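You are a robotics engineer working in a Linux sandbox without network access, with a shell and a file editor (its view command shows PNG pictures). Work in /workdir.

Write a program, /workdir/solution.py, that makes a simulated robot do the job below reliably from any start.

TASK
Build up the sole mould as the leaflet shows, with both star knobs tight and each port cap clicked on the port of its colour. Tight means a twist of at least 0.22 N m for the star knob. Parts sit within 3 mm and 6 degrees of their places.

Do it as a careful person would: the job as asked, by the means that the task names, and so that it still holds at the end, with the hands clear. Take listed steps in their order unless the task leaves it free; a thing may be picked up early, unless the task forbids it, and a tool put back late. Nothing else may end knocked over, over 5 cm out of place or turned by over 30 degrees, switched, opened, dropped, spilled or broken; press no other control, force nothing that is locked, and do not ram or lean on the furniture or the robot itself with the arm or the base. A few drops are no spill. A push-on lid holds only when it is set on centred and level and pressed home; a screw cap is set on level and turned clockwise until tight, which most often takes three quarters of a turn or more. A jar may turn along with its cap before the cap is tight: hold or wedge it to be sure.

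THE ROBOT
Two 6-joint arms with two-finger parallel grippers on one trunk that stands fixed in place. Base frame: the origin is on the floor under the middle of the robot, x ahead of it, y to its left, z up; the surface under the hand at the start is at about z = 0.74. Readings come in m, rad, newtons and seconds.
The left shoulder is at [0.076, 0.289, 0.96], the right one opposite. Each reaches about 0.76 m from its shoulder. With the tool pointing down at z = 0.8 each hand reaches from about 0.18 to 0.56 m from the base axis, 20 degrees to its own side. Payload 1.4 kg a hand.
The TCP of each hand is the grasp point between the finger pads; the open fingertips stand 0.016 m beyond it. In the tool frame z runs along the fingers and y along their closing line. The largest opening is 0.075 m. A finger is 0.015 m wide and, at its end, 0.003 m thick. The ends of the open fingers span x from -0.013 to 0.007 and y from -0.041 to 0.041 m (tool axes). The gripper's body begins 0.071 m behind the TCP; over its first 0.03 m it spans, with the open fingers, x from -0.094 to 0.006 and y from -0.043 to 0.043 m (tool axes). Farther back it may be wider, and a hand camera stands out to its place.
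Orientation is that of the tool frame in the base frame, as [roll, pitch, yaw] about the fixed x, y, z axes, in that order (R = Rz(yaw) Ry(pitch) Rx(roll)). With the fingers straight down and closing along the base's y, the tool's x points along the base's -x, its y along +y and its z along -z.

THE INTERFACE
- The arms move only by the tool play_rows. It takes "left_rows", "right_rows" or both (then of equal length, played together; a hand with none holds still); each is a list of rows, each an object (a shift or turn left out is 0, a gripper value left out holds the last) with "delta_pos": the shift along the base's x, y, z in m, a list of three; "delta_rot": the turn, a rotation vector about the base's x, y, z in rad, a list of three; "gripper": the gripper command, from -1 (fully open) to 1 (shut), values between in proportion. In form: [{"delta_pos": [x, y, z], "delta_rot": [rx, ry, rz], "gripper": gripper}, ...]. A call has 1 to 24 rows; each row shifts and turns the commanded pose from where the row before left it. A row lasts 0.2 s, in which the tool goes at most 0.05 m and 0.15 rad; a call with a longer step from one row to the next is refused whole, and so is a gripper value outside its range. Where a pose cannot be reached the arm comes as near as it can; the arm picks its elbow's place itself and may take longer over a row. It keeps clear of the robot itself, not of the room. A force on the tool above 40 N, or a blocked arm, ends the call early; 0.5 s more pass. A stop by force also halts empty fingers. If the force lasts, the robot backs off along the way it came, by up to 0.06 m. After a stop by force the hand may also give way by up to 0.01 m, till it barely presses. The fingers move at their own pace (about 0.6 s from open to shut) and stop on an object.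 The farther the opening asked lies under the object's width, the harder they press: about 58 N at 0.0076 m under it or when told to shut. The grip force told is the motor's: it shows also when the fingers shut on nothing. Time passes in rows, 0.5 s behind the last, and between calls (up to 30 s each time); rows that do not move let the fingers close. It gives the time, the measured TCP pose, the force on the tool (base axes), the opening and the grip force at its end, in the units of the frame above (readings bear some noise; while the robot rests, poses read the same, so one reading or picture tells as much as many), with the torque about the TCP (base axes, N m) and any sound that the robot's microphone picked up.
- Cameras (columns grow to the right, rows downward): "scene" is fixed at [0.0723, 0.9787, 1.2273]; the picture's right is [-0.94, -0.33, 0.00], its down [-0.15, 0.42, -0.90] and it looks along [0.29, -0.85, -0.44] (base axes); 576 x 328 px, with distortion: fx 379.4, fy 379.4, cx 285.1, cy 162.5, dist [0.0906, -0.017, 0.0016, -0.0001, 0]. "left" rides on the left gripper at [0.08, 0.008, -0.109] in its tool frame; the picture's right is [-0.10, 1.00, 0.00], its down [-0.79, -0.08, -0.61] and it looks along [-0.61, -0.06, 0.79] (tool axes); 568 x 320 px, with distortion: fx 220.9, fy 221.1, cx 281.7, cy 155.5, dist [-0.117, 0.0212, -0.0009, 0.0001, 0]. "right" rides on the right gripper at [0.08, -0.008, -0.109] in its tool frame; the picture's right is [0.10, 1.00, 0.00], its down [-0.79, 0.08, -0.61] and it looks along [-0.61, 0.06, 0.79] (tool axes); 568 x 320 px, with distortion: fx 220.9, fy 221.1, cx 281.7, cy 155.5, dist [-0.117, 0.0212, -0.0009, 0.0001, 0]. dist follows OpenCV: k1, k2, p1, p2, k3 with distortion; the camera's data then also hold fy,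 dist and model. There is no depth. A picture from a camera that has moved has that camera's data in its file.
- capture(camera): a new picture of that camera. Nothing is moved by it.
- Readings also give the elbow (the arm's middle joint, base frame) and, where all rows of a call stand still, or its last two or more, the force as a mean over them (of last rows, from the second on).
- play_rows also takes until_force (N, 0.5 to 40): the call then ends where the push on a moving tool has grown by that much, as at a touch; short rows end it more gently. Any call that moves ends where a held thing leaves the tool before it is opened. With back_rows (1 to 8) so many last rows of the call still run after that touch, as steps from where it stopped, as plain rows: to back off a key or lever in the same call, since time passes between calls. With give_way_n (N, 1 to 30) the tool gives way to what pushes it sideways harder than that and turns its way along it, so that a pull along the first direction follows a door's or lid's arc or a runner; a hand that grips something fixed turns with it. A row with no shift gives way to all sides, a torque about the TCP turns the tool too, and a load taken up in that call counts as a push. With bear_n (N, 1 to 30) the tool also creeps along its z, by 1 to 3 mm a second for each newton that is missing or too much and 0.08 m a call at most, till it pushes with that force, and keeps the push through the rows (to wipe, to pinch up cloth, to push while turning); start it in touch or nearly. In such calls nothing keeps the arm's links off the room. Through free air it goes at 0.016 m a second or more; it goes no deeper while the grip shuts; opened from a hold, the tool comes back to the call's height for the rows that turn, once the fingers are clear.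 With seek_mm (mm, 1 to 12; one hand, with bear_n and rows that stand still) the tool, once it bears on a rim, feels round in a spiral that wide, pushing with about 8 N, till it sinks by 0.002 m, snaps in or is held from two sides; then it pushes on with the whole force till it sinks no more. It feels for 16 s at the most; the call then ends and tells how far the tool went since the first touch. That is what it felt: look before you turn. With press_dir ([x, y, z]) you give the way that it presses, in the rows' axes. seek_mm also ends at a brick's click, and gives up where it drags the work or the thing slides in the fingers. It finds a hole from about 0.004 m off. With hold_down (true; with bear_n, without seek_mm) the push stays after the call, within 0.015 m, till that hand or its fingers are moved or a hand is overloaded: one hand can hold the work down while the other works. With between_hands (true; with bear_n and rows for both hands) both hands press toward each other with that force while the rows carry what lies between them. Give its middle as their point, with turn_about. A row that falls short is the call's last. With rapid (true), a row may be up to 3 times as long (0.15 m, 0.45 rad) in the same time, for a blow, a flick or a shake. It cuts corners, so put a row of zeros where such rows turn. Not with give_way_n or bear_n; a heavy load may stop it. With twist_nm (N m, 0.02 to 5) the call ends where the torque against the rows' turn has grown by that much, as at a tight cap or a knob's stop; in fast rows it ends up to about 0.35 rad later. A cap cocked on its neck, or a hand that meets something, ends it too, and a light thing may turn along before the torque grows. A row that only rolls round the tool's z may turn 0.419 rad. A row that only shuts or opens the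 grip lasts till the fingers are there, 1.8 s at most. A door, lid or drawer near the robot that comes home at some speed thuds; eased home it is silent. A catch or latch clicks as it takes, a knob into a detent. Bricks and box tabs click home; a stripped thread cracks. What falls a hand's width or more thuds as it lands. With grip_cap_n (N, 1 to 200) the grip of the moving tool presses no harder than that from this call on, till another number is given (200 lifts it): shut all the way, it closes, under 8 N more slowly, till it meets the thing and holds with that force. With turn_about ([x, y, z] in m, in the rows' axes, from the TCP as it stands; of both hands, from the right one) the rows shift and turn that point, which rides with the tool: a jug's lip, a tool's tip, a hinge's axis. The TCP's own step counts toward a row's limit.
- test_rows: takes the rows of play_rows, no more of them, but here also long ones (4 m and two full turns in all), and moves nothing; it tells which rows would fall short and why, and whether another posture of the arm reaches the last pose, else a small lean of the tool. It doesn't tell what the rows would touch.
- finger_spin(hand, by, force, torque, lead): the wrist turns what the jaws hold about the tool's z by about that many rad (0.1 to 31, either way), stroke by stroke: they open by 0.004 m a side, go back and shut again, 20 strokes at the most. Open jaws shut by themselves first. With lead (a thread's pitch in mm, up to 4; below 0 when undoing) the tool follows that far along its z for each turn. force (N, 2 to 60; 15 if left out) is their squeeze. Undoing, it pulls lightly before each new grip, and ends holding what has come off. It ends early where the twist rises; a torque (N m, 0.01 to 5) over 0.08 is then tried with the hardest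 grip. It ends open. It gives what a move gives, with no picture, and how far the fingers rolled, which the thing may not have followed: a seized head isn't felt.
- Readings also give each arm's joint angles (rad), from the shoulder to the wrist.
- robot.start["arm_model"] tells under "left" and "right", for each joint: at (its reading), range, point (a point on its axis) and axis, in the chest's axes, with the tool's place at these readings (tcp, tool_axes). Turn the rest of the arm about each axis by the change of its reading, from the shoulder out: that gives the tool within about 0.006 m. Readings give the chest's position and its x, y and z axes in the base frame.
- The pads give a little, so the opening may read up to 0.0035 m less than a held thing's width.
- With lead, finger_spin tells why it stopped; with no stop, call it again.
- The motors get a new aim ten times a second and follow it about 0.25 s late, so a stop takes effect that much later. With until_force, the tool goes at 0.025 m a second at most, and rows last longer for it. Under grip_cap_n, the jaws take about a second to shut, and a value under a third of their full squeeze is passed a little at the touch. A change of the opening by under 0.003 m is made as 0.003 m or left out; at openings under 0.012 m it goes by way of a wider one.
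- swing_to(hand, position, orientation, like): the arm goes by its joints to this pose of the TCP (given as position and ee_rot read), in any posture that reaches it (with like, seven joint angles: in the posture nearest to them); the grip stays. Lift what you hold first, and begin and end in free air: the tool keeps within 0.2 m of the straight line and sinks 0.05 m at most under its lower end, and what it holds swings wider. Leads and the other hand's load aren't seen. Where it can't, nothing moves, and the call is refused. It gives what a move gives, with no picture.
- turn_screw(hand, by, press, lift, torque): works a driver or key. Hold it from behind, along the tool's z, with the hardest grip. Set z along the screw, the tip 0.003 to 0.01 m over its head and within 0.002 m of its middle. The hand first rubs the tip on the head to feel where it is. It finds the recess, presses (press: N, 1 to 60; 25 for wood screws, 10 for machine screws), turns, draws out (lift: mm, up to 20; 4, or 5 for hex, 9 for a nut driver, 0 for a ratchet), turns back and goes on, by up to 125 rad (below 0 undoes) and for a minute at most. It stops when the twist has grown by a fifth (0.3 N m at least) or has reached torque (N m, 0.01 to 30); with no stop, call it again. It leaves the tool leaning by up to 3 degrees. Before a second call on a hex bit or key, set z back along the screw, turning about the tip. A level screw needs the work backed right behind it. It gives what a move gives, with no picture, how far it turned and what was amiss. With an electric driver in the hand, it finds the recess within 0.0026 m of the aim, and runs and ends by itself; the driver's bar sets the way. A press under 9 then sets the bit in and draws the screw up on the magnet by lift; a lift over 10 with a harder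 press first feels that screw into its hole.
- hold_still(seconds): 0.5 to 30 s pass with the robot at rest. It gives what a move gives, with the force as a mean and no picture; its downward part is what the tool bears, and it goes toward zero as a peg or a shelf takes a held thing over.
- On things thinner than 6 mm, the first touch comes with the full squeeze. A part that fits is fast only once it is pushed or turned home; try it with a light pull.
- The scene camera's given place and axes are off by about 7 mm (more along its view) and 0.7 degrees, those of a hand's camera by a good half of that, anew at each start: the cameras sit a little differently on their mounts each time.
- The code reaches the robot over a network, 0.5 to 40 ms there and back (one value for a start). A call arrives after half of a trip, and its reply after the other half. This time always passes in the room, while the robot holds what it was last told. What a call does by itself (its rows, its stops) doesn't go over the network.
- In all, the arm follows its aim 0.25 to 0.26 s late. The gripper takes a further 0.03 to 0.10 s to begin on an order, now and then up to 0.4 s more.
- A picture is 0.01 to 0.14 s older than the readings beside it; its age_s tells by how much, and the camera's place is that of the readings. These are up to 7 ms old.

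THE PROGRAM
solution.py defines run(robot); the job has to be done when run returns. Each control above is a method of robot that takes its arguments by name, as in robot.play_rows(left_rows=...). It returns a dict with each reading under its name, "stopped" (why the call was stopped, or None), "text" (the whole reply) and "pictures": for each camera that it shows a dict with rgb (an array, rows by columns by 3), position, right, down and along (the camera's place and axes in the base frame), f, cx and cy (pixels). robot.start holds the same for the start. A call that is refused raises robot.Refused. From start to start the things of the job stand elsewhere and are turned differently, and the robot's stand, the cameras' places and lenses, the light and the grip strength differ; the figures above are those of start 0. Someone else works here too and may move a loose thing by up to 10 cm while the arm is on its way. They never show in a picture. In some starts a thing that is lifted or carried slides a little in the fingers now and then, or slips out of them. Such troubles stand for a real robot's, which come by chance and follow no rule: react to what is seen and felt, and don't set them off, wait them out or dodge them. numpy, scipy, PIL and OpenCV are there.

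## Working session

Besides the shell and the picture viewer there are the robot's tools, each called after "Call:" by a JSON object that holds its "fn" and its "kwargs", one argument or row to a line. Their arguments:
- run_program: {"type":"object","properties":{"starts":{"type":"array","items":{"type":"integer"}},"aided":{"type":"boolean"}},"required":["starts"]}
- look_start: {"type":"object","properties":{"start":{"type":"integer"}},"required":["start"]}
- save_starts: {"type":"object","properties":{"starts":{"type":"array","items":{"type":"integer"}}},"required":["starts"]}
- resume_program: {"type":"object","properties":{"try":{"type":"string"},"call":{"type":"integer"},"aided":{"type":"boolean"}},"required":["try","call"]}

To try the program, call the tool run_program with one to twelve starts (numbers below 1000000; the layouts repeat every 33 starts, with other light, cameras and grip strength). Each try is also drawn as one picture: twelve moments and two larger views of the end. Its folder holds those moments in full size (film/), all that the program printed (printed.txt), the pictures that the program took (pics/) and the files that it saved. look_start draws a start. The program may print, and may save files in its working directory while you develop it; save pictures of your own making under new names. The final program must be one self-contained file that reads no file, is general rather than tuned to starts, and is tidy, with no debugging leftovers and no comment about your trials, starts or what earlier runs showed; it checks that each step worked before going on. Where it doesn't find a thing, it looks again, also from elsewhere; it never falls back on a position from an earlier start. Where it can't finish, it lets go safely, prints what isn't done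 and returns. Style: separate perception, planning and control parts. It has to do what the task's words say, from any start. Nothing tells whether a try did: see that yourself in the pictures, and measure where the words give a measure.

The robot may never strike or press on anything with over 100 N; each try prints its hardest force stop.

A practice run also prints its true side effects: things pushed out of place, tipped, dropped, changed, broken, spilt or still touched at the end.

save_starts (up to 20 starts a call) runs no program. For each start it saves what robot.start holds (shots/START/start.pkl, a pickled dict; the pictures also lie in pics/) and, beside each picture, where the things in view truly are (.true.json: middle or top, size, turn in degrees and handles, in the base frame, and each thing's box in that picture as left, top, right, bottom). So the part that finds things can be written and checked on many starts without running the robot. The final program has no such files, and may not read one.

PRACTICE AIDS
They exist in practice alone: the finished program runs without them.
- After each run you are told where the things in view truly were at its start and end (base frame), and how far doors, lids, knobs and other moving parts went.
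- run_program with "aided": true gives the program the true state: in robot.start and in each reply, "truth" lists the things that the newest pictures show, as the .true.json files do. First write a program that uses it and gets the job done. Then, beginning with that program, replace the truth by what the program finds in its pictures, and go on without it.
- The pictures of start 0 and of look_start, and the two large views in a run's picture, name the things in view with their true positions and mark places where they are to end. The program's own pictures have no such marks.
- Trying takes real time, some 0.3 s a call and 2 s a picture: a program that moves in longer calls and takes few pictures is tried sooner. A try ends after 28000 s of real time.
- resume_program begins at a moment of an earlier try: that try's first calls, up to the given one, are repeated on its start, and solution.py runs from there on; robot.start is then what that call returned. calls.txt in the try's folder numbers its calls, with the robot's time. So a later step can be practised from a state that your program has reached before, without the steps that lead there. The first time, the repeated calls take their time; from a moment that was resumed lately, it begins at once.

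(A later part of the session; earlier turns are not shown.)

```bash
cd /workdir && cat src/e_scene.py
```

```text
# Ranges of log(red / green), log(blue / green) and log(green), all relative to the table's colour.
PAINTS = {
    'metal': [(-.04, .08), (-.04, .08), (-1., .8)],
    'steel': [(-.04, .2), (-.27, .08), (-1.1, .5)],
    'brass': [(.07, .4), (-1.6, -.42), (-1.2, .5)],
    'slate': [(-.11, -.01), (.05, .17), (-1.3, -.4)],
    'black': [(-.06, .09), (-.06, .09), (-3, -.7)],
    'red': [(.65, 2.5), (-.5, .4), (-3, 0)],
    'blue': [(-2, -.35), (.33, 1.5), (-2, .2)],
    'wood': [(.12, .45), (-.42, -.12), (-1.5, .2)],
    'table': [(-.04, .04), (-.04, .04), (-.3, .3)],
    'paper': [(.02, .09), (-.12, -.025), (-.5, .4)],
}


def likeness(colours, paint):
    """How well colours, taken relative to the table's, match a paint: from 0 to 1."""
    red, green, blue = np.moveaxis(np.log(colours + .02), -1, 0)
    return np.exp(-.5 * sum(((value - np.clip(value, low, high)) / min((high - low) / 4, .1)) ** 2
                            for value, (low, high) in zip((red - green, blue - green, green), PAINTS[paint])))


def slots(colours):
    """How much a top view shows thin dark lines on a lighter ground: from 0 to 1."""
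    grey = colours[..., 1]
    ground = cv2.morphologyEx(grey, cv2.MORPH_CLOSE, np.ones((3, 3)))
    return np.clip(6 * (1 - grey / (ground + .02)) - .4, 0, 1)


def end_evidence(view, kind, T, blockers):
    """How clearly a picture shows the spotted and the plain end of a round part where pose T has them: 1 at best."""
    spotted, plain, radius = kind.ends
    evidence = 0
    for z, other, sign in ((spotted, plain, 1), (plain, spotted, -1)):
        points = apply(T, np.c_[np.vstack([circle(0, 0, 1.2, 4), circle(0, 0, radius, 12)]), np.full(16, z)] * MM)
        away = view.camera[:3, 3] - points[0]
        sharpness = np.sign(z - other) * (T[:3, 2] @ away) / norm(away) ** 2 * radius * MM * view.focal[0]
        if sharpness > 2 and view.shows(points, blockers).mean() > .85:
            colours = np.log(view.sample(view.rgb, view.project(points)[None])[0] + 12.)
            unlike = norm(colours[:4].mean(0) - np.median(colours[4:], 0))
            evidence += sign * np.clip(unlike / .3 - 1, -1, 1) * min(1, (sharpness - 2) / 2.5)
    return evidence


def grid_points(x0, x1, y0, y1, step, z=0.):
    return np.dstack(np.meshgrid(np.arange(x0, x1 + step / 2, step), np.arange(y0, y1 + step / 2, step), z)).reshape(-1, 3)


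def doubt_about(T, point, mm, degrees):
    """A doubt given in the base's axes about a point of a body, as the covariance of the body's twist."""
    A = adjoint(inv(T) @ shift(*apply(T, point)))
    return A @ spread(np.array(mm), np.array(degrees)) @ A.T


class Relief:
    """The height of some bodies above each place of the table."""
    CORNER, STEP, CELLS = np.array([-.2, -.8]), 2 * MM, (900, 600)

    def __init__(self, bodies):
        self.height = np.full(self.CELLS, TABLE, np.float32)
        for shape, T in bodies:
            for corners in shape.corners:
                points = apply(T, corners)
                cells = np.clip((points[:, :2] - self.CORNER) / self.STEP, 0, np.array(self.CELLS[::-1]) - 1)
                low, high = cells.min(0).astype(int), cells.max(0).astype(int) + 2
                patch = self.height[low[1]:high[1], low[0]:high[0]]
                layer = np.zeros_like(patch)
                cv2.fillConvexPoly(layer, cv2.convexHull(np.int32((cells - low) * 16)), float(points[:, 2].max()), shift=4)
                np.maximum(patch, layer, out=patch)

    def widened(self, margin):
        n = 2 * round(abs(margin) / self.STEP) + 1
        wider = copy.copy(self)
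        wider.height = (cv2.dilate if margin > 0 else cv2.erode)(self.height, cv2.getStructuringElement(cv2.MORPH_ELLIPSE, (n, n)))
        return wider

    def at(self, points):
        x, y = (np.clip((points[..., k] - self.CORNER[k]) / self.STEP + .5, 0, self.CELLS[1 - k] - 1).astype(np.int32)
                for k in (0, 1))
        return self.height[y, x]

    def clearance(self, poses, points):
        """For each pose, the least height of some points of that frame above the relief."""
        points = np.float32(np.c_[points, np.ones(len(points))])
        least = [np.zeros(0)]
        for k in range(0, len(poses), 400):
            placed = (np.float32(poses[k:k + 400, :3]) @ points.T).transpose(0, 2, 1)
            least.append((placed[..., 2] - self.at(placed)).min(1))
        return np.concatenate(least)

    def bears(self, kind, T, margin):
        """Whether a part in that pose lies on the relief, neither in it nor above it, if its place may be off by a margin."""
        corners = apply(T, kind.corners)
        heights = self.at(corners + np.c_[circle(0, 0, margin, 8), np.zeros(8)][:, None])
        gap = corners[:, 2] - heights
        return gap.min() < kind.props[0] + 3 * MM and (kind.radius > .02 or gap.max(0).min() > -3 * MM)

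    def levels(self, points):
        """The heights under some points, the most frequent first, without the rare ones."""
        heights, counts = np.unique(self.at(points), return_counts=True)
        return [float(heights[k]) for k in np.argsort(-counts)[:3] if counts[k] > .04 * len(points)]


class Part:
    """One part of the mould. Its pose is None while it is not known; once seated it follows the base."""

    def __init__(self, kind):
        self.name, self.kind = kind, KINDS[kind]
        self.pose = self.spot = self.seat = self.hand = self.grasp = None

    @property
    def loose(self):
        return self.pose is not None and self.seat is None and not self.hand

    @property
    def missing(self):
        return self.pose is None and self.seat is None and not self.hand

    def lay(self, T):
        self.pose, self.spot = T, apply(T, self.kind.middle)


class Probe:
    """Scores many places of a part at once against one picture, by its edges and its paint."""

    def __init__(self, view, kind, point, surroundings):
        self.view, self.kind, self.blockers = view, kind, view.blockers + surroundings
        reach = np.array(list(itertools.product((-1, 1), repeat=3))) * (kind.radius + .015)
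        image, self.corner = view.crop(view.project(point + reach), 2)
        self.paint = np.float32(likeness(image / view.white, kind.paint))

    def scores(self, T, shifts):
        edges = Edges(self.view, self.kind.shape, T, self.blockers)
        body = apply(T, self.kind.body[::1 + len(self.kind.body) // 14])
        body = body[self.view.shows(body, self.blockers)]
        if not len(body):
            return np.zeros(len(shifts))
        paint = View.sample(self.paint, self.view.project(body + shifts[:, None]) - self.corner).mean(1)
        return (edges.agreement(np.c_[shifts @ T[:3, :3], 0 * shifts], 1.2) - .2 * len(edges.points)) * paint


Find = namedtuple('Find', 'score pose share paint contrast ends')


class Scene:
    """What is known of the table, and how that is read from the hand cameras' pictures."""
    REGION = (.14, .78, -.46, .8)

    def __init__(self, calibration, kinds):
        self.calibration, self.parts = calibration, [Part(kind) for kind in kinds]
        self.leaflet, self.table, self.whites = None, None, {}
        self.hints = {}     # by kind of part: places and yaws at which a closer look may find a missing one

    @property
    def base(self):
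        return self.calibration.mark('base')

    def pose_of(self, part):
        return part.pose if part.seat is None else self.base @ part.seat

    def fixtures(self, but=None):
        marks = [(LANDMARKS[name], self.calibration.mark(name)) for name in self.calibration.marks]
        return marks + [(p.kind.shape, self.pose_of(p)) for p in self.parts if p.seat is not None and p is not but]

    def bodies(self, but=None):
        return self.fixtures(but) + [(p.kind.shape, p.pose) for p in self.parts if p.loose and p is not but]

    def relief(self, but=None):
        return Relief(self.bodies(but) + [(PLATFORM, np.eye(4))] + [(LEAFLET, self.leaflet)] * (self.leaflet is not None))

    def surroundings(self, point, radius, but=None):
        """The solids near a point that may hide something there."""
        pieces = []
        for shape, T in self.bodies(but):
            pieces += [planes @ inv(T) + (0, 0, 0, .3 * MM) for corners, planes in zip(shape.corners, shape.solids.pieces)
                       if (planes @ np.r_[apply(inv(T), point), 1]).max() < radius + .05]
        return Solids(pieces)

    def locate(self, views):
        for view in views:
            self.calibration.locate(view)
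            view.white = self.whites.get(view.hand)

    # ---- the landmarks, and the calibration that they give -----------------------------

    def calibrate(self, views):
        self.locate(views)
        for hand in HANDS:
            self.sight_fingers([v for v in views if v.hand == hand])
        self.calibration.solve(2, robust=False)
        self.locate(views)
        self.find_base(views)
        self.whites = {hand: self.table_colour([v for v in views if v.hand == hand]) for hand in HANDS}
        self.locate(views)
        self.find_boards(views)
        for _ in range(3):
            del self.calibration.sightings[len(HANDS):]
            for view, name in itertools.product(views, LANDMARKS):
                fit = fit_pose([view], LANDMARKS[name], self.calibration.mark(name), spread(2, .5), reaches=(5, 3, 2, 1.5))
                if fit.hits > max(20, .4 * fit.edges):
                    self.calibration.add(view, name, fit)
            self.calibration.solve(3)
            self.locate(views)
        self.calibration.carry_on(0)
        self.find_leaflet(views)
        self.find_table(views)

    def sight_fingers(self, views):
        """The fingers stay put in a hand's pictures, while all else changes."""
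        view = copy.copy(views[0])
        view.rgb = np.sort([v.rgb for v in views], 0)[int(.8 * len(views))]
        shape, doubt = gripper_shape(view.width), self.calibration.doubt_of(view, 'fingers')
        T = search_pose([view], shape, view.tool, doubt, own_gripper=False)
        self.calibration.add(view, 'fingers', fit_pose([view], shape, T, doubt, own_gripper=False))

    @staticmethod
    def table_colour(views):
        colours = []
        for view in views:
            colour, quality = view.look_at(grid_points(.25, .65, -.35, .6, .01, TABLE)[None])
            colour = colour[quality > 0]
            if len(colour):
                colours.append(np.median(colour[colour[:, 1] >= np.percentile(colour[:, 1], 70)], 0))
        return np.median(colours, 0)

    @staticmethod
    def base_fits(view):
        """Good fits of the base that start from a red and a blue spot at the ports' distance."""
        red, green, blue = np.moveaxis(view.rgb.astype(float), 2, 0)
        spots = []
        for mask in ((red > 1.9 * green) & (red > 1.6 * blue) & (red > 60), (blue > 2 * red) & (blue > 1.4 * green) & (blue > 60)):
            _, _, stats, middles = cv2.connectedComponentsWithStats(mask.astype(np.uint8))
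            spots.append([m for m, area in zip(middles[1:], stats[1:, 4]) if 15 <= area <= 1500])
        for pair in itertools.product(*spots):
            a, b = view.on_plane(pair, TABLE + BASE_HEIGHT * MM)
            if abs(norm(b - a) / norm(np.subtract(*PORTS.values()) * MM) - 1) < .15:
                T = flat(*(a + b) / 2, np.arctan2(*(b - a)[1::-1])) @ shift(y=-PORTS['red'][1] * MM)
                T = search_pose([view], LANDMARKS['base'], T, spread(np.array([4, 4, 12]), np.array([3, 3, 1.5])))
                fit = fit_pose([view], LANDMARKS['base'], T, spread(20, 5), reaches=(6, 4, 3, 2, 1.5))
                if fit.hits > max(80, .75 * fit.edges):
                    yield fit

    def find_base(self, views):
        calibration, shape = self.calibration, LANDMARKS['base']
        fits = {view: fit for view in views for fit in self.base_fits(view)}
        if not fits:
            raise Trouble('the mould base is not in sight')
        best = max(fits.values(), key=lambda fit: fit.hits).pose
        calibration.marks['base'] = flat(*best[:2, 3], TABLE + BASE_HEIGHT * MM, yaw_of(best))
        for view, fit in fits.items():
            calibration.add(view, 'base', fit)
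        calibration.solve(3, robust=False)
        calibration.solve(2)
        shown = {view: len(Edges(view, shape, self.base, view.blockers).points) for view in views if view not in fits}
        for view in sorted((v for v in shown if shown[v] >= 40), key=shown.get, reverse=True):
            calibration.locate(view)
            doubt = calibration.doubt_of(view, 'base')
            T = search_pose([view], shape, self.base, doubt) if np.trace(doubt[:3, :3]) > (2 * MM) ** 2 else self.base
            fit = fit_pose([view], shape, T, 4 * doubt + spread(1, .3), reaches=(5, 3, 2, 1.5))
            if fit.hits > max(30, .6 * fit.edges):
                calibration.add(view, 'base', fit)
                calibration.solve(1)
        calibration.solve(3)

    def find_boards(self, views):
        top = TopView(views, self.REGION, TABLE + BOARD_HEIGHT * MM, 4 * MM)
        channels = top.mean(lambda c: likeness(c, 'wood')[..., None] * (c[..., :1] > (0, .75)), 2)
        for name, has_rack in (('parts board', True), ('plates board', False)):
            x, y, _ = LANDMARKS[name].corners[0].max(0)
            points = grid_points(-x - .014, x + .014, -y - .014, y + .014, top.step)
            inside = (abs(points[:, :2]) < (x, y)).all(1)
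            weights = np.c_[np.where(inside, 1, -2), 4 * has_rack * inside * (abs(points[:, 0] - RACK_SPRUE[0] * MM) < .015)]
            score, yaw = top.match(channels, lambda a: (apply(turn(2, a), points), weights),
                                   np.arange(-90, 270 if has_rack else 90, 2) * DEG)
            T = top.peaks(score, yaw, 1, .1)[0][1]
            doubt = doubt_about(T, (0, 0, 0), (8, 8, .01), (.01, .01, 2))
            T = search_pose(views, LANDMARKS[name], T, doubt, blurs=(3, 2))
            T = fit_pose(views, LANDMARKS[name], T, doubt, reaches=(5, 4, 3, 2)).pose
            self.calibration.marks[name] = flat(*T[:2, 3], top.corner[2], yaw_of(T))
            channels[(abs(apply(inv(T), top.points)[..., :2]) < (x + .02, y + .02)).all(-1)] = 0

    def find_leaflet(self, views):
        top = TopView(views, (.4, .85, *self.REGION[2:]), TABLE, 4 * MM)
        points = grid_points(-.03, .03, -.24, .24, top.step)
        weights = np.where((points[:, :1] > 0) & (abs(points[:, 1:2]) < .21), 1., -1.)
        score, yaw = top.match(top.mean(lambda c: likeness(c, 'paper')), lambda a: (apply(turn(2, a), points), weights),
                               np.arange(-40, 41) * DEG)
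        score, T = top.peaks(score, yaw, 1, .1)[0]
        self.leaflet = T if score > .15 * (weights > 0).sum() else None

    def follow(self, view, held=Solids([])):
        """Keeps the calibration up to date with a new picture. Gives the base's pose as that picture shows it."""
        self.locate([view])
        calibration, seen = self.calibration, None
        calibration.carry_on(.004)
        hiding = sum((p.kind.shape.solids.placed(self.pose_of(p), 1.5 * MM) for p in self.parts
                      if not p.hand and self.pose_of(p) is not None), held)
        for name, shape in LANDMARKS.items():
            T, doubt = calibration.mark(name), calibration.doubt_of(view, name)
            fit = fit_pose([view], shape, T, 4 * doubt, hiding, (5, 3, 2, 1.5))
            if fit.hits > max(20, .45 * fit.edges):
                calibration.add(view, name, fit)
                seen = inv(view.camera) @ fit.pose if name == 'base' else seen
        calibration.solve()
        self.locate([view])
        return None if seen is None else view.camera @ seen

    # ---- the loose parts -----------------------------------------------------------------

    def best_views(self, views, kind, point, surroundings, count=5):
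        """A few near views that show a place, from as different sides as there are."""
        probes = point + np.vstack([np.eye(3), -np.eye(3)[:2]]) * .7 * kind.radius * (1, 1, .3)
        worth = {v: v.shows(probes, v.blockers + surroundings).mean() ** 2 / norm(v.camera[:3, 3] - point) ** 2 for v in views}
        chosen = []
        while len(chosen) < count and worth and max(worth.values()) > 0:
            chosen.append(max(worth, key=worth.get))
            del worth[chosen[-1]]
            for view in worth:
                worth[view] *= min(1, .5 + norm(unit(view.camera[:3, 3] - point) - unit(chosen[-1].camera[:3, 3] - point)))
        return chosen

    @staticmethod
    def judge(views, kind, fit, surroundings):
        """Rates a fit by its edges, by the colour within them and by how that colour ends at them."""
        points, inner, steps = apply(fit.pose, kind.body), [[0]], [[0]]
        for view in views:
            def like(pixels):
                return likeness(view.colours(pixels), kind.paint)

            edges = Edges(view, kind.shape, fit.pose, view.blockers + surroundings)
            inner.append(like(view.project(points[view.shows(points, view.blockers + surroundings)])))
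            steps.append(abs(like(edges.pixels + 2 * edges.normals) - like(edges.pixels - 2 * edges.normals)))
        paint, contrast = np.concatenate(inner).mean(), np.concatenate(steps).mean()
        ends = sum(end_evidence(view, kind, fit.pose, view.blockers + surroundings) for view in views) if kind.ends else 0
        return Find((fit.hits - .4 * fit.edges + 10 * ends) * paint, fit.pose, fit.hits / max(fit.edges, 12), paint, contrast, ends)

    def settle_fit(self, views, kind, T, surroundings, ground):
        """Fits a part that rests near pose T. On uneven ground it may lean."""
        corners = apply(T, kind.corners)
        level = np.ptp(ground.widened(4 * MM).at(corners)) < MM and abs(corners[:, 2].min() - ground.at(corners[0])) < 2 * MM
        finds = [fit_pose(views, kind.shape, T, doubt_about(T, kind.middle, (3, 3, .4), (.4, .4, 8)), surroundings)]
        if not level:
            lean = min(12., .012 / kind.radius / DEG / 2)
            doubt = doubt_about(T, kind.middle, (2.5, 2.5, 3), (lean, lean, min(5., lean)))
            T = search_pose(views, kind.shape, T, doubt, surroundings, (2.5, 1.5, 1))
            finds.append(fit_pose(views, kind.shape, T, doubt, surroundings, (3, 2, 1.5)))
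        flat_find, *leaning = (self.judge(views, kind, fit, surroundings) for fit in finds)
        return leaning[0] if leaning and leaning[0].score > 1.1 * flat_find.score + 2 else flat_find

    def examine(self, views, part, spot, yaw, ground):
        """The best account of a part lying within a centimetre or so of a spot."""
        kind = part.kind
        levels = ground.levels(spot * (1, 1, 0) + grid_points(-1, 1, -1, 1, .25) * min(kind.radius, .04))
        point = np.r_[spot[:2], levels[0] + kind.middle[2]]
        surroundings = self.surroundings(point, kind.radius, part)
        views = self.best_views(views, kind, point, surroundings)
        probes = [Probe(view, kind, point, surroundings) for view in views[:3]]
        shifts, step, guesses = grid_points(-12, 12, -12, 12, 1.5) * MM, min(18 * DEG, 4 * MM / kind.radius), []
        shifts = shifts[norm(shifts) < 13.5 * MM]
        for level, prop, pitch in itertools.product(levels if views else [], kind.props, kind.rests):
            for a in kind.yaws(pitch, step) if yaw is None else yaw + np.add.outer((0, np.pi), (-step, 0, step)).ravel():
                T = kind.resting(*spot[:2], level + prop, a, pitch)
                score = sum(probe.scores(T, shifts) for probe in probes)
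                T = shift(*shifts[score.argmax()]) @ T
                if ground.bears(kind, T, 6 * MM):
                    guesses.append((score.max(), pitch, T))
        guesses.sort(key=lambda guess: -guess[0])
        guesses = guesses[:2] + [g for g in guesses[2:] if kind.symmetry == 1 or g[1] not in (guesses[0][1], guesses[1][1])][:1]
        finds = [self.settle_fit(views, kind, T, surroundings, ground) for score, _, T in guesses if score > .6 * guesses[0][0] > 0]
        if kind.ends:
            over = shift(*kind.middle) @ turn(1, np.pi) @ shift(*-kind.middle)
            finds += [self.settle_fit(views, kind, find.pose @ over, surroundings, ground) for find in finds[:1]]
        return max(finds, key=lambda find: find.score, default=None)

    @staticmethod
    def spots(top, kind, free):
        """Places, with yaws where they tell, at which a top view looks like a part of this kind."""
        like = top.mean(lambda colours: likeness(colours, kind.paint))[..., 0]
        if kind.slotted or kind.paint not in ('metal', 'steel'):
            marks = top.mean(slots)[..., 0] * like * free if kind.slotted else like * free
            size = .3 * kind.radius / top.step
            response = cv2.GaussianBlur(marks, (0, 0), size) - cv2.GaussianBlur(marks, (0, 0), 4 * size)
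            peaks = top.peaks(response * free, 0 * response, 4 if kind.slotted else 6, .02)
            yield from ((T[:3, 3], None) for score, T in peaks if score > max(.07, .25 * peaks[0][0]))
        if kind.paint in ('metal', 'steel', 'slate'):
            pitch = np.pi / 2 * (kind.paint == 'steel')

            def template(yaw):
                T = kind.resting(0, 0, 0, yaw, pitch)
                points, tangents = kind.shape.outline(apply(inv(T), (0, 0, 1)))
                edges = np.c_[-doubled((tangents @ T[:3, :3].T)[:, :2]), np.zeros(len(points))] / len(points)
                return apply(T, np.vstack([points, kind.body])), np.vstack([edges, [(0, 0, .2 / len(kind.body))] * len(kind.body)])

            channels = np.dstack([top.field * top.free[..., None], like])
            score, yaw = top.match(channels, template, kind.yaws(pitch, 2 * top.step / kind.radius))
            yield from ((T[:3, 3], yaw_of(T) if kind.symmetry else None)
                        for score, T in top.peaks(score * free, yaw, 3, .02) if score > .35)

    def top_views(self, views, region, ground):
        """A fine top view for the small parts and a coarse one for the large, without what is known there."""
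        tops = [TopView(views, region, TABLE + z * MM, step * MM) for z, step in ((17, 2), (29, 3.5))]
        for top in tops:
            top.free = top.seen & self.on_table(top.points, 0)
            on_base = apply(inv(self.base), top.points)[..., :2] / MM
            top.mould = (abs(on_base) < (141, 81)).all(-1)
            for port in PORTS.values():
                top.free &= norm(on_base - port) > 16
            steps = cv2.morphologyEx(ground.at(top.points), cv2.MORPH_GRADIENT, np.ones((7, 7))) > MM
            top.field = top.mean(lambda colours: edge_field(170 * colours, 1.2), 2)
            top.field *= (np.where(steps, .4, 1) * self.on_table(top.points, .012))[..., None]
        return tops

    def on_table(self, points, margin):
        inside = (points[..., :2] @ self.table[:, :2].T + self.table[:, 2]).max(-1) < -margin
        if self.leaflet is not None:
            x, y, _ = np.moveaxis(apply(inv(self.leaflet), points), -1, 0)
            inside &= (x < -margin) | (abs(y) > .225 + margin)
        return inside

    def find_table(self, views):
        top = TopView(views, self.REGION, TABLE, 5 * MM)
        bare = top.mean(lambda colours: likeness(colours, 'table'))[..., 0] > .5
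        bare = cv2.morphologyEx(np.uint8(bare), cv2.MORPH_OPEN, np.ones((5, 5))) > 0
        marks = [apply(T, shape.corners[0]) for shape, T in self.fixtures()]
        self.table = hull(np.vstack([top.points[bare]] + marks)[:, :2])

    def rack_places(self, name):
        places = {'pin': [(*p, 0) for p in RACK_PINS], 'sprue': [(*RACK_SPRUE, RACK_HEIGHT - 8)]}.get(name, [])
        return [self.calibration.mark('parts board') @ shift(*np.array(p) * MM) for p in places]

    def confirm(self, views, part, T, doubt):
        """Fits a part where it is expected."""
        point = apply(T, part.kind.middle)
        surroundings = self.surroundings(point, part.kind.radius, part)
        views = self.best_views(views, part.kind, point, surroundings)
        return self.judge(views, part.kind, fit_pose(views, part.kind.shape, T, doubt, surroundings), surroundings)

    def in_hand(self, view, part, doubt):
        """Fits a part between the fingers, and gives its pose in the tool frame. The doubt is about the point of contact."""
        kind, T, A = part.kind, view.tool @ part.grasp.held, adjoint(part.grasp.contact)
        steady = self.judge([view], kind, fit_pose([view], kind.shape, T, A @ doubt @ A.T), Solids([]))
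        if steady.share < .85:
            fall = np.r_[view.tool[2, :3] * (1, 0, 1) * 5 * MM, 0, 0, 0]
            doubt = A @ (spread(np.array([2, .3, 2]), np.array([1, 7, 1.5])) + np.outer(fall, fall)) @ A.T
            T = search_pose([view], kind.shape, T, doubt, blurs=(3, 2, 1.5, 1))
            slid = self.judge([view], kind, fit_pose([view], kind.shape, T, doubt / 9, reaches=(3, 2, 1.5)), Solids([]))
            if slid.share > max(steady.share + .18, .55) and slid.paint > .8 * steady.paint:
                steady = slid
        return steady._replace(pose=inv(view.tool) @ steady.pose)

    def on_seat(self, view, part, seat, up_to):
        """Fits a part that stands on its seat or straight above it. Gives the find and its height over the seat."""
        seat = (self.base if view.base is None else view.base) @ seat
        surroundings = self.surroundings(seat[:3, 3], part.kind.radius, part)
        finds = [self.judge([view], part.kind, fit_pose([view], part.kind.shape, shift(z=z) @ seat, spread(np.array([.3, .3, 1]), .5),
                                                        surroundings, (2, 1.5)), surroundings)
                 for z in np.arange(0, up_to, 2.5 * MM)]
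        find = max(finds, key=lambda find: find.score)
        return find, find.pose[2, 3] - seat[2, 3]

    def gone(self, views):
        """The loose parts whose places these pictures show bare."""
        for part in self.parts:
            if part.loose:
                points, likes = apply(part.pose, part.kind.body), []
                for view in views:
                    if norm(view.camera[:3, 3] - points[0]) < .3 and view.shows(points, view.blockers).all():
                        if view.shows(points, self.surroundings(points.mean(0), .05, part)).mean() > .7:
                            likes.append(likeness(view.colours(view.project(points)), part.kind.paint).mean())
                if likes and max(likes) < .1:
                    yield part

    def taken(self, kind, T, but=None):
        """Whether something else is known to be there."""
        points = apply(T, kind.body)
        others = [(p.kind, self.pose_of(p)) for p in self.parts if p is not but and not p.hand and self.pose_of(p) is not None]
        return any((other.shape.solids.placed(U).distance(points) < 0).mean() > .25
                   or (kind.shape.solids.placed(T).distance(apply(U, other.body)) < 0).mean() > .25 for other, U in others)

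    def search(self, views, region=REGION, wanted=None):
        """Looks in some pictures for all parts whose place is not known, for the large ones first."""
        ground = Relief(self.fixtures())
        tops = self.top_views(views, region, ground)
        self.debug = []
        for name, kind in sorted(KINDS.items(), key=lambda item: -np.ptp(item[1].corners[:, :2])):
            missing = sorted((p for p in self.parts if p.name == name and p.missing), key=lambda p: p is wanted)
            top, tried = tops[int(kind.radius > .05)], []
            self.cover(tops)
            if missing:
                self.assign(missing, [self.confirm(views, missing[0], T, doubt_about(T, (0, 0, 0), (1.5, 1.5, .4), (1.5, 1.5, 1)))
                                      for T in self.rack_places(name)])
            for area in (~top.mould, top.mould):
                for spot, yaw in self.spots(top, kind, top.free & area) if missing else []:
                    good = [f for _, f in tried if f and kind.accepts(f, .1) and not self.taken(kind, f.pose)]
                    if yaw is not None and len(good) >= len(missing):
                        break
                    if not any(norm((apply(f.pose, kind.middle) - spot)[:2]) < .012 for f in good):
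                        tried.append((spot, self.examine(views, missing[0], spot, yaw, ground)))
                self.assign(missing, [find for _, find in tried])
            tried.sort(key=lambda t: -t[1].share * t[1].paint if t[1] else -.15)
            self.hints[name] = [(apply(f.pose, kind.middle), yaw_of(f.pose)) if f and f.paint > .3 else (spot, None)
                                for spot, f in tried if not f or not self.taken(kind, f.pose)][:5 * bool(missing)]

    def cover(self, tops):
        """Takes the places of the known parts out of the search."""
        for part, top in itertools.product(self.parts, tops):
            if part.loose:
                middle = apply(part.pose, part.kind.middle)
                near = top.free & (norm(top.points - middle) < part.kind.radius + .02)
                top.free[near] = part.kind.shape.solids.placed(part.pose).distance(top.points[near] * (1, 1, 0) + middle * (0, 0, 1)) > 2 * MM

    def assign(self, missing, finds):
        """Gives the best finds to the missing parts of a kind, and takes those off the list."""
        self.debug += [(missing[0].name, f) for f in finds if f and missing]
        for find in sorted(filter(None, finds), key=lambda find: -find.share * min(find.paint, .7) * (1 + find.contrast)):
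            if missing and missing[0].kind.accepts(find) and not self.taken(missing[0].kind, find.pose):
                missing.pop().lay(find.pose)
```

```bash
cd /workdir && cat src/d_vision.py; cat devrun.py build.sh sub.py kv.py
```

```text
# ======================================================================================
# Perception
# ======================================================================================

class View:
    """One picture of a hand camera, with the arm's readings at that moment."""
    LIGHT = np.linspace(0, 1, 256, dtype=np.float32) ** 2.2

    def __init__(self, picture, hand, reading, width, load=0.):
        self.rgb = np.ascontiguousarray(picture['rgb'][..., :3])
        self.focal = np.array([picture['f'], picture['fy']])
        self.centre = np.array([picture['cx'], picture['cy']])
        self.lens = np.array(picture['dist'], float)
        self.size = np.array(self.rgb.shape[1::-1])
        self.hand, self.reading, self.width, self.load = hand, reading, width, load
        self.tool = self.camera = None      # calibrated poses
        self.blockers = Solids([])
        self.white = None                   # the table's colour
        self.base = None                    # the base's pose as this picture alone shows it

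    def pixels(self, points):
        """Where points given in the camera's frame appear."""
        x, y = np.moveaxis(np.clip(points[..., :2] / np.maximum(points[..., 2:], MM), -2, 2), -1, 0)
        k1, k2, p1, p2, k3 = self.lens
        r2 = x * x + y * y
        gain = 1 + r2 * (k1 + r2 * (k2 + r2 * k3))
        return np.stack([x * gain + 2 * p1 * x * y + p2 * (r2 + 2 * x * x),
                         y * gain + p1 * (r2 + 2 * y * y) + 2 * p2 * x * y], -1) * self.focal + self.centre

    def project(self, points):
        return self.pixels(apply(inv(self.camera), points))

    def rays(self, pixels):
        """The viewing directions of pixels, in the base frame."""
        K = np.array([[self.focal[0], 0, self.centre[0]], [0, self.focal[1], self.centre[1]], [0, 0, 1]])
        xy = cv2.undistortPointsIter(np.array(pixels, float).reshape(-1, 1, 2), K, self.lens, None, None,
                                     (3, 30, 1e-7)).reshape(-1, 2)
        return np.c_[xy, np.ones(len(xy))] @ self.camera[:3, :3].T

    def on_plane(self, pixels, z):
        rays, eye = self.rays(pixels), self.camera[:3, 3]
        return eye + rays * (z - eye[2]) / np.minimum(rays[:, 2:], -1e-3)

    def inside(self, pixels, border=3):
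        return ((pixels > border) & (pixels < self.size - 1 - border)).all(-1)

    def shows(self, points, surroundings=Solids([])):
        seen = apply(inv(self.camera), points)
        shown = self.inside(self.pixels(seen)) & (seen[:, 2] > np.maximum(.03, .4 * norm(seen)))
        shown[shown] = ~surroundings.hide(points[shown], self.camera[:3, 3])
        return shown

    def crop(self, pixels, border):
        """The part of the picture round some pixels, and its corner."""
        x, y, width, height = cv2.boundingRect(np.float32(pixels.reshape(-1, 2)))
        low = np.clip((x - border, y - border), 0, self.size - 8).astype(int)
        high = np.clip((x + width + border, y + height + border), low + 8, self.size).astype(int)
        return self.rgb[low[1]:high[1], low[0]:high[0]], low

    def colours(self, pixels):
        """The colours at some pixels, relative to the table's."""
        return self.sample(self.rgb, pixels[None])[0] / self.white if len(pixels) else np.zeros((0, 3))

    def gripper_mask(self):
        mask = np.zeros(self.rgb.shape[:2], np.uint8)
        for corners in gripper_shape(self.width).corners:
            cv2.fillConvexPoly(mask, cv2.convexHull(self.project(apply(self.tool, corners)).astype(np.int32)), 1)
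        return cv2.dilate(mask, np.ones((7, 7)))

    def look_at(self, points):
        """The colours at a grid of level points, and how well each is seen (0: not at all)."""
        pixels, away = self.project(points), self.camera[:3, 3] - points
        free = self.inside(pixels, 1) & (self.sample(self.gripper_mask(), pixels, cv2.INTER_NEAREST) == 0)
        free &= -away @ self.camera[:3, 2] > .4 * norm(away)
        return self.sample(self.rgb, pixels).astype(np.float32), free * away[..., 2] ** 3 / norm(away) ** 5

    @staticmethod
    def sample(image, pixels, method=cv2.INTER_LINEAR):
        return cv2.remap(image, pixels.astype(np.float32), None, method, borderMode=cv2.BORDER_REPLICATE)


class Edges:
    """A shape's edges in one view, each paired with the best contrast step across it."""

    def __init__(self, view, shape, T, blockers):
        body = inv(view.camera) @ T
        points, tangents = shape.outline(inv(body)[:3, 3])
        keep = view.shows(apply(T, points), blockers)
        self.view, self.points, seen = view, points[keep], apply(body, points[keep])
        self.pixels = view.pixels(seen)
        slopes = np.stack([view.pixels(seen + e) - self.pixels for e in np.eye(3) * 1e-5], -1) / 1e-5
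        ways = unit(np.einsum('nij,nj->ni', slopes, tangents[keep] @ body[:3, :3].T))
        self.normals = ways[:, ::-1] * (1, -1)
        self.gains = np.einsum('ni,nij->nj', self.normals, slopes) * seen[:, 2:]
        self.slopes = slopes @ body[:3, :3]
        self.offsets, self.strength = np.zeros((2, len(seen)))

    def agreement(self, twists, blur):
        """For each small displacement of the shape, how many of its edges meet like edges in the picture."""
        if not len(self.points):
            return np.zeros(len(twists))
        thin = 1 + len(self.points) // 150
        slopes, points = self.slopes[::thin], self.points[::thin]
        slopes = np.dstack([slopes, np.cross(points[:, None], slopes)]).astype(np.float32)
        pixels = np.float32(self.pixels[::thin]) + np.tensordot(np.float32(twists), slopes, (1, 2))
        image, corner = self.view.crop(pixels, 3 * blur + 3)
        field = View.sample(edge_field(image, blur), pixels - np.float32(corner))
        return thin * np.tensordot(field, np.float32(doubled(self.normals[::thin])), 2)

    def pair(self, reach):
        """Looks for the contrast steps within so many pixels."""
        if not len(self.points):
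            return self
        ways, steps = self.normals[:, ::-1] * (-1, 1), np.arange(-reach - 1.5, reach + 1.6, .5)
        lines = self.pixels[:, None] + steps[:, None] * self.normals[:, None]
        image, corner = self.view.crop(lines, 4)
        light = cv2.LUT(image, View.LIGHT)
        profile = sum(View.sample(light, lines - corner + k * ways[:, None], cv2.INTER_CUBIC) for k in (-1, 0, 1)) / 3
        slope, steps = norm(profile[:, 2:] - profile[:, :-2]), steps[1:-1]
        contrast = 75 * slope / np.sqrt(abs(profile[:, 1:-1].mean(2)) + .004)
        peak = (slope[:, 1:-1] >= slope[:, 2:]) & (slope[:, 1:-1] >= slope[:, :-2])
        score = peak * contrast[:, 1:-1] * np.exp(-.5 * (steps[1:-1] / (.7 * reach)) ** 2)
        rows, best = np.arange(len(score)), score.argmax(1) + 1
        a, b, c = (slope[rows, best + k] for k in (-1, 0, 1))
        self.offsets = steps[best] + .25 * np.clip((a - c) / np.minimum(a - 2 * b + c, -1e-9), -1, 1)
        self.strength = contrast[rows, best] * peak[rows, best - 1]
        return self

    def misses(self, T):
        """How far each edge lies from its contrast step, in pixels, and how the pose changes that."""
        body = inv(self.view.camera) @ T
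        seen = apply(body, self.points)
        pull = self.gains @ body[:3, :3] / seen[:, 2:]
        return (self.gains * seen).sum(1) / seen[:, 2] - self.offsets, np.c_[pull, np.cross(self.points, pull)]

    def equations(self, T, scale):
        miss, J = self.misses(T)
        weight = np.clip(self.strength / 4 - .5, 0, 1) / (1 + (miss / scale) ** 2) ** 2 / max(scale, .5) ** 2
        return J.T @ (weight[:, None] * J), J.T @ (weight * miss)

    def hits(self, T):
        return (abs(self.misses(T)[0]) < .6) & (self.strength > 4)


def edge_field(image, blur):
    """Edge directions as doubled angles, of length near 1 wherever there is clear contrast."""
    image = cv2.GaussianBlur(image.astype(np.float32), (0, 0), .7)
    gx, gy = (cv2.Sobel(image, cv2.CV_32F, *order) / 8 for order in ((1, 0), (0, 1)))
    xx, yy, xy = (gx * gx).mean(2), (gy * gy).mean(2), (gx * gy).mean(2)
    field = np.dstack([xx - yy, 2 * xy]) / (xx + yy + 30)[..., None]
    return cv2.GaussianBlur(field, (0, 0), blur)


def doubled(normals):
    x, y = normals.T
    return np.c_[x * x - y * y, 2 * x * y]


def search_pose(views, shape, T, doubt, surroundings=Solids([]), blurs=(4, 3, 2, 1.5, 1), own_gripper=True):
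    """Narrows a widely uncertain pose down by scoring random poses against the pictures' edges."""
    random = np.random.default_rng(0)
    for blur in blurs:
        twists = random.multivariate_normal(np.zeros(6), doubt, 3000 if blur == blurs[0] else 1000)
        twists[0] = 0
        score = sum(Edges(v, shape, T, v.blockers + surroundings if own_gripper else surroundings).agreement(twists, blur)
                    for v in views)
        best = twists[np.argsort(-score, kind='stable')[:12]]
        T, doubt = T @ from_twist(best[0]), (best - best[0]).T @ (best - best[0]) / 12 + doubt / 25
    return T


class TopView:
    """A level plane as seen from straight above, in several views. Colours are relative to the table's."""

    def __init__(self, views, region, z, step):
        x0, x1, y0, y1 = region
        self.corner, self.step = np.array([x0, y0, z]), step
        self.points = np.dstack(np.meshgrid(np.arange(x0, x1, step), np.arange(y0, y1, step), z))
        looks = [(np.uint8(colour), np.float32(quality)) for colour, quality in (v.look_at(self.points) for v in views)]
        best = np.max([quality for _, quality in looks], 0)
        self.seen, self.layers = best > 0, []
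        for view, (colour, quality) in zip(views, looks):
            weight = cv2.erode(quality * (quality > .25 * best), np.ones((3, 3)))
            x, y, width, height = cv2.boundingRect(np.uint8(weight > 0))
            if min(width, height) > 4:
                window = np.s_[y:y + height, x:x + width]
                self.layers.append((window, colour[window].copy(), np.float32(view.white), weight[window][..., None].copy()))

    def mean(self, measure, channels=1):
        """The mean over the views of something that is measured in a colour picture."""
        total, weights = np.zeros((*self.seen.shape, channels), np.float32), np.full((*self.seen.shape, 1), 1e-9, np.float32)
        for window, colour, white, weight in self.layers:
            total[window] += weight * np.atleast_3d(measure(colour / white))
            weights[window] += weight
        return total / weights

    def match(self, channels, template, yaws):
        """Best score and its yaw at each place. template(yaw) gives points and their channel weights."""
        best, best_yaw = np.full(self.seen.shape, -np.inf), np.zeros(self.seen.shape)
        for yaw in yaws:
            points, weights = template(yaw)
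            cells = np.round(points[:, :2] / self.step).astype(int)
            half = abs(cells).max(0)
            kernel = np.zeros((2 * half[1] + 1, 2 * half[0] + 1, weights.shape[1]), np.float32)
            np.add.at(kernel, tuple((cells + half).T[::-1]), weights)
            score = sum(cv2.filter2D(np.float32(channels[..., k]), -1, kernel[..., k], borderType=cv2.BORDER_CONSTANT)
                        for k in range(weights.shape[1]))
            best_yaw[score > best], best = yaw, np.maximum(best, score)
        return best, best_yaw

    def peaks(self, score, yaw, count, apart):
        """The best few matches as (score, pose)."""
        found, score = [], score.copy()
        for _ in range(count):
            cell = np.unravel_index(score.argmax(), score.shape)
            found.append((score[cell], flat(*self.points[cell], yaw[cell])))
            score[norm(self.points - self.points[cell]) < apart] = -np.inf
        return found


Fit = namedtuple('Fit', 'pose information hits edges')
PICTURE_NOISE = spread(.3, .08)


def fit_pose(views, shape, T, doubt, surroundings=Solids([]), reaches=(4, 3, 2, 1.5), own_gripper=True):
    """Refines a shape's pose from its edges. With several views each camera may be a little off."""
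    start, prior = T, np.linalg.inv(doubt)
    slack = [np.zeros(6) for _ in views]
    for reach in reaches:
        matches = [Edges(v, shape, T @ from_twist(s), v.blockers + surroundings if own_gripper else surroundings).pair(reach)
                   for v, s in zip(views, slack)]
        for _ in range(3):
            information, pull, parts = np.zeros((6, 6)), np.zeros(6), []
            for match, s in zip(matches, slack):
                H, b = match.equations(T @ from_twist(s), .3 * reach)
                A = adjoint(inv(T) @ match.view.tool)
                noise = A @ PICTURE_NOISE @ A.T * (len(views) > 1)
                damping = np.linalg.inv(np.eye(6) + H @ noise)
                parts.append((noise, damping @ H, damping @ (b - H @ s)))
                information, pull = information + parts[-1][1], pull + parts[-1][2]
            step = -np.linalg.solve(information + prior, pull + prior @ to_twist(inv(start) @ T))
            slack = [-noise @ (b + H @ step) for noise, H, b in parts]
            T = T @ from_twist(step)
    hits = [m.hits(T @ from_twist(s)) for m, s in zip(matches, slack)]
    return Fit(T, information, sum(h.sum() for h in hits), sum(len(h) for h in hits))


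class Calibration:
    """Where the arms and their cameras truly are, found from pictures of the landmarks.

    Per arm it estimates six joint offsets, the arm's mounting, the camera's mounting and the
    joints' sag per torque; per landmark its place on the table.
    """
    ARM_DOUBT = np.r_[[.05] * 6, [.012] * 3, [.025] * 3, [.004] * 3, [.008] * 3, 1e-5, .002, .003, .008, .008, 1e-5]
    MARK_DOUBT = np.array([.015, .015, .05])
    MARKS = ('base', 'parts board', 'plates board')

    def __init__(self, linkages, mounts):
        self.linkages, self.mounts = linkages, mounts
        self.doubt = np.r_[self.ARM_DOUBT, self.ARM_DOUBT, np.tile(self.MARK_DOUBT, len(self.MARKS))]
        self.values = np.zeros(len(self.doubt))
        self.covariance = np.diag(self.doubt ** 2)
        self.prior = self.values, np.diag(self.doubt ** -2)
        self.marks, self.sightings = {}, []

    def columns(self, name):
        first = 24 * HANDS.index(name) if name in HANDS else 48 + 3 * self.MARKS.index(name)
        return slice(first, first + (24 if name in HANDS else 3))

    def mark(self, name):
        x, y, yaw = self.values[self.columns(name)]
        return self.marks[name] @ flat(x, y, 0, yaw)

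    def mount(self, hand):
        """The camera's pose in the tool frame."""
        return self.mounts[hand] @ from_twist(self.values[self.columns(hand)][12:18])

    def stand(self, hand):
        origin = shift(*self.linkages[hand].origin)
        return origin @ from_twist(self.values[self.columns(hand)][6:12]) @ inv(origin)

    def true_frames(self, hand, q, torque):
        x, stand = self.values[self.columns(hand)], self.stand(hand)
        return [stand @ F for F in self.linkages[hand].frames(q + x[:6] + x[18:] * torque)]

    def tool(self, hand, q, load=0.):
        return self.true_frames(hand, q, self.linkages[hand].gravity(q, load))[-1]

    def angles(self, hand, T, load=None):
        """The joint readings at which the tool truly has pose T. With no load given, the sag is left out."""
        linkage, x = self.linkages[hand], self.values[self.columns(hand)]
        q = linkage.angles(inv(self.stand(hand)) @ T) - x[:6]
        return q if load is None else q - x[18:] * linkage.gravity(q, load)

    def locate(self, view):
        view.tool = self.tool(view.hand, view.reading, view.load)
        view.camera = view.tool @ self.mount(view.hand)
        view.blockers = gripper_shape(view.width).solids.placed(view.tool, 1.5 * MM)

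    def predict(self, hand, q, torque, name):
        """A landmark's pose in the camera frame, its slope by the estimates, and its noise."""
        J, own = np.zeros((6, len(self.values))), self.columns(hand)
        if name == 'fingers':
            J[:, own][:, 12:18] = -adjoint(self.mount(hand))
            return inv(self.mount(hand)), J, spread(.1, .05)
        linkage, frames, mark = self.linkages[hand], self.true_frames(hand, q, torque), self.mark(name)
        camera, joints = frames[-1] @ self.mount(hand), linkage.twists(frames)
        J[:, own] = -adjoint(inv(mark)) @ np.c_[joints, adjoint(shift(*linkage.origin)), adjoint(camera), joints * torque]
        J[:, self.columns(name)] = np.eye(6)[:, [0, 1, 5]]
        A = adjoint(inv(mark) @ frames[-1])
        return inv(camera) @ mark, J, A @ PICTURE_NOISE @ A.T

    def doubt_of(self, view, name):
        """The covariance of a landmark's pose as this view should show it."""
        _, J, noise = self.predict(view.hand, view.reading, self.linkages[view.hand].gravity(view.reading, view.load), name)
        return J @ self.covariance @ J.T + noise

    def add(self, view, name, fit):
        torque = self.linkages[view.hand].gravity(view.reading, view.load)
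        self.sightings.append((view.hand, view.reading, torque, name, inv(view.camera) @ fit.pose, fit.information))

    def solve(self, rounds=2, robust=True):
        for _ in range(rounds):
            H = self.prior[1]
            b = H @ (self.values - self.prior[0])
            for hand, q, torque, name, seen, information in self.sightings:
                expected, J, noise = self.predict(hand, q, torque, name)
                miss = to_twist(inv(seen) @ expected)
                W = np.linalg.solve(np.eye(6) + information @ noise, information)
                W = W / (1 + robust * (miss @ W @ miss) / 20)
                H, b = H + J.T @ W @ J, b + J.T @ W @ miss
            self.covariance = np.linalg.inv(H)
            self.values = self.values - self.covariance @ b

    def carry_on(self, drift):
        """Folds all sightings into the prior, and lets the estimates drift by that share of their first doubt."""
        self.covariance = self.covariance + np.diag((drift * self.doubt) ** 2)
        self.prior, self.sightings = (self.values, np.linalg.inv(self.covariance)), []
"""Dev harness: logs calls and kept views."""
import sys,pickle,time,traceback,os,glob,re
os.environ['OMP_NUM_THREADS']=os.environ['OPENBLAS_NUM_THREADS']='1'
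from sol import *
cv2.setNumThreads(1); Find.__new__.__defaults__=(0,)
np.set_printoptions(precision=1,suppress=True,linewidth=200)
TN={'heel':'heel insert','waist':'waist insert','toe':'toe insert','vent':'vent plug','pin':'guide pin','outer ring':'outer side ring','inner ring':'inner side ring','plate':'core plate','sprue':'sprue bush','collar':'clamp collar','knob':'star knob','red cap':'red port cap','blue cap':'blue port cap'}
class Spy:
    def __init__(s,r): s.r=r; s.start=r.start; s.Refused=r.Refused; s.f=open('texts.txt','w'); s.n=0; s.truth=None; s.last=None
    def __getattr__(s,name):
        def f(**k):
            out=getattr(s.r,name)(**k); s.n+=1; s.truth=out.get('truth',s.truth)
            if name!='capture':
                s.last=out; h=k.get('hand') or ('left' if 'left_rows' in k else 'right')
                t=out['text']; t=' '.join(l for l in t.split('\n') if not l.startswith(('left_','right_','chest','clock','left joints allow','right joints allow')))
                s.f.write(f"{s.n} {name} {[(a,len(b) if a.endswith('rows') else b) for a,b in k.items()]} {out.get('stopped')} F{out.get(h+'_wrist_force')} M{out.get(h+'_moment')} w{out.get(h+'_grip_width')} | {t[:400]}\n"); s.f.flush()
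            return out
        return f
class DevJob(Job):
    def __init__(s,robot,resume=None):
        s.spy=Spy(robot); s.spy.note=s.note; s.out=open('log.txt','w'); s.k=open('kept.pkl','wb')
        if resume is None: Job.__init__(s,s.spy); return
        run,n=resume; d=pickle.load(open(glob.glob(f'/workdir/runs/{run}*')[0]+f'/snap{n}.pkl','rb'))
        s.__dict__.update(d); s.spy.n=n; s.arms={h:Arm(s.spy,h,s.scene.calibration) for h in HANDS}
        for p in s.scene.parts: p.kind=KINDS[p.name]; p.grasp=None
    def note(s,*w): print(f'[{s.spy.n}]',*w,file=s.out,flush=True)
    def keep(s,*t): pickle.dump((s.spy.n,*t),s.k); s.k.flush()
    def snap(s,name=None):
        if name: pickle.dump(s.scene,open(name+'.pkl','wb'))
        else: pickle.dump({k:v for k,v in s.__dict__.items() if k not in('spy','out','k','arms')},open(f'snap{s.spy.n}.pkl','wb')); s.note('snap')
    def check_grasp(s,part,*a):
        r=Job.check_grasp(s,part,*a); tr=s.spy.truth
        if tr:
            tr=tr['things'] if isinstance(tr,dict) else tr; T=s.held_pose(part); m=apply(T,part.kind.middle)
            c=[t for t in tr if t['name']==TN[part.name] and norm(t['centre']-m)<.04]; b=[t for t in tr if t['name']=='mould base']
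            if b: s.spy.true_base=flat(*b[0]['centre'][:2],.762,b[0]['yaw']*DEG)
            B=s.spy.__dict__.get('true_base')
            if c and B is not None:
                t=min(c,key=lambda t:norm(t['centre']-m)); x=apply(s.scene.base@inv(B),t['centre'])
                s.note('      true-est (tool axes)',s.arms[part.hand].tool[:3,:3].T@(x-m)*1e3,'tilt',t['tilt'],'est',round(lean_of(T)/DEG,1))
        return r
    def truly(s,name):
        s.spy.capture(camera='scene'); tr=s.spy.truth
        if not tr: return
        tr=tr['things'] if isinstance(tr,dict) else tr
        b=[t for t in tr if t['name']=='mould base']
        if not b: return
        B=flat(*b[0]['centre'][:2],.762,b[0]['yaw']*DEG)
        for t in tr:
            x=apply(inv(B),t['centre'])*1e3
            if t['name']==TN[name] and abs(x[0])<140 and abs(x[1])<80: s.note('  TRUE',name,x,'z',(np.array(t['foot_top_z'])-.762)*1e3,'tilt',t['tilt'],'yaw',t['yaw']-b[0]['yaw'],{k:v for k,v in t.items() if k not in('name','centre','yaw','tilt','foot_top_z','box')})
def guarded(job,f):
    try: f()
    except Exception: job.note(traceback.format_exc()[-700:]); print('EXC')
    job.snap('scene')
#!/bin/bash
cd /workdir; cat src/*.py > sol.py
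def sub(f,a,b):
    f='/workdir/src/'+f+'.py' if '.' not in f else f
    s=open(f).read(); assert s.count(a)==1,(f,a,s.count(a)); open(f,'w').write(s.replace(a,b))
from dev import *
import sys
def kept(run):
    f=open(glob.glob(f'/workdir/runs/{run}*')[0]+'/kept.pkl','rb'); out=[]
    while True:
        try: out.append(pickle.load(f))
        except EOFError: return out
def scene(run): return pickle.load(open(glob.glob(f'/workdir/runs/{run}*')[0]+'/scene.pkl','rb'))
if __name__=='__main__':
    K=kept(sys.argv[1])
    if len(sys.argv)==2: print([(k[0],k[1],k[2]) for k in K])
    else:
        ims=[]; full='f' in sys.argv; bare='b' in sys.argv
        for n,tag,name,V,T in K:
            if str(n) in sys.argv[2:]:
                kind=KINDS[name]
                for v in V:
                    items=[] if bare else [(kind.shape,T)]
                    if full: ims.append(overlay(v,items,1))
                    else: ims.append(zoom(v,apply(T,kind.middle),max(.022,kind.radius*1.4),300,items))
                    cv2.putText(ims[-1],f'{n} {tag}',(2,28),0,.45,(255,255,0),1)
        save(grid(ims,2 if full else 4))
```

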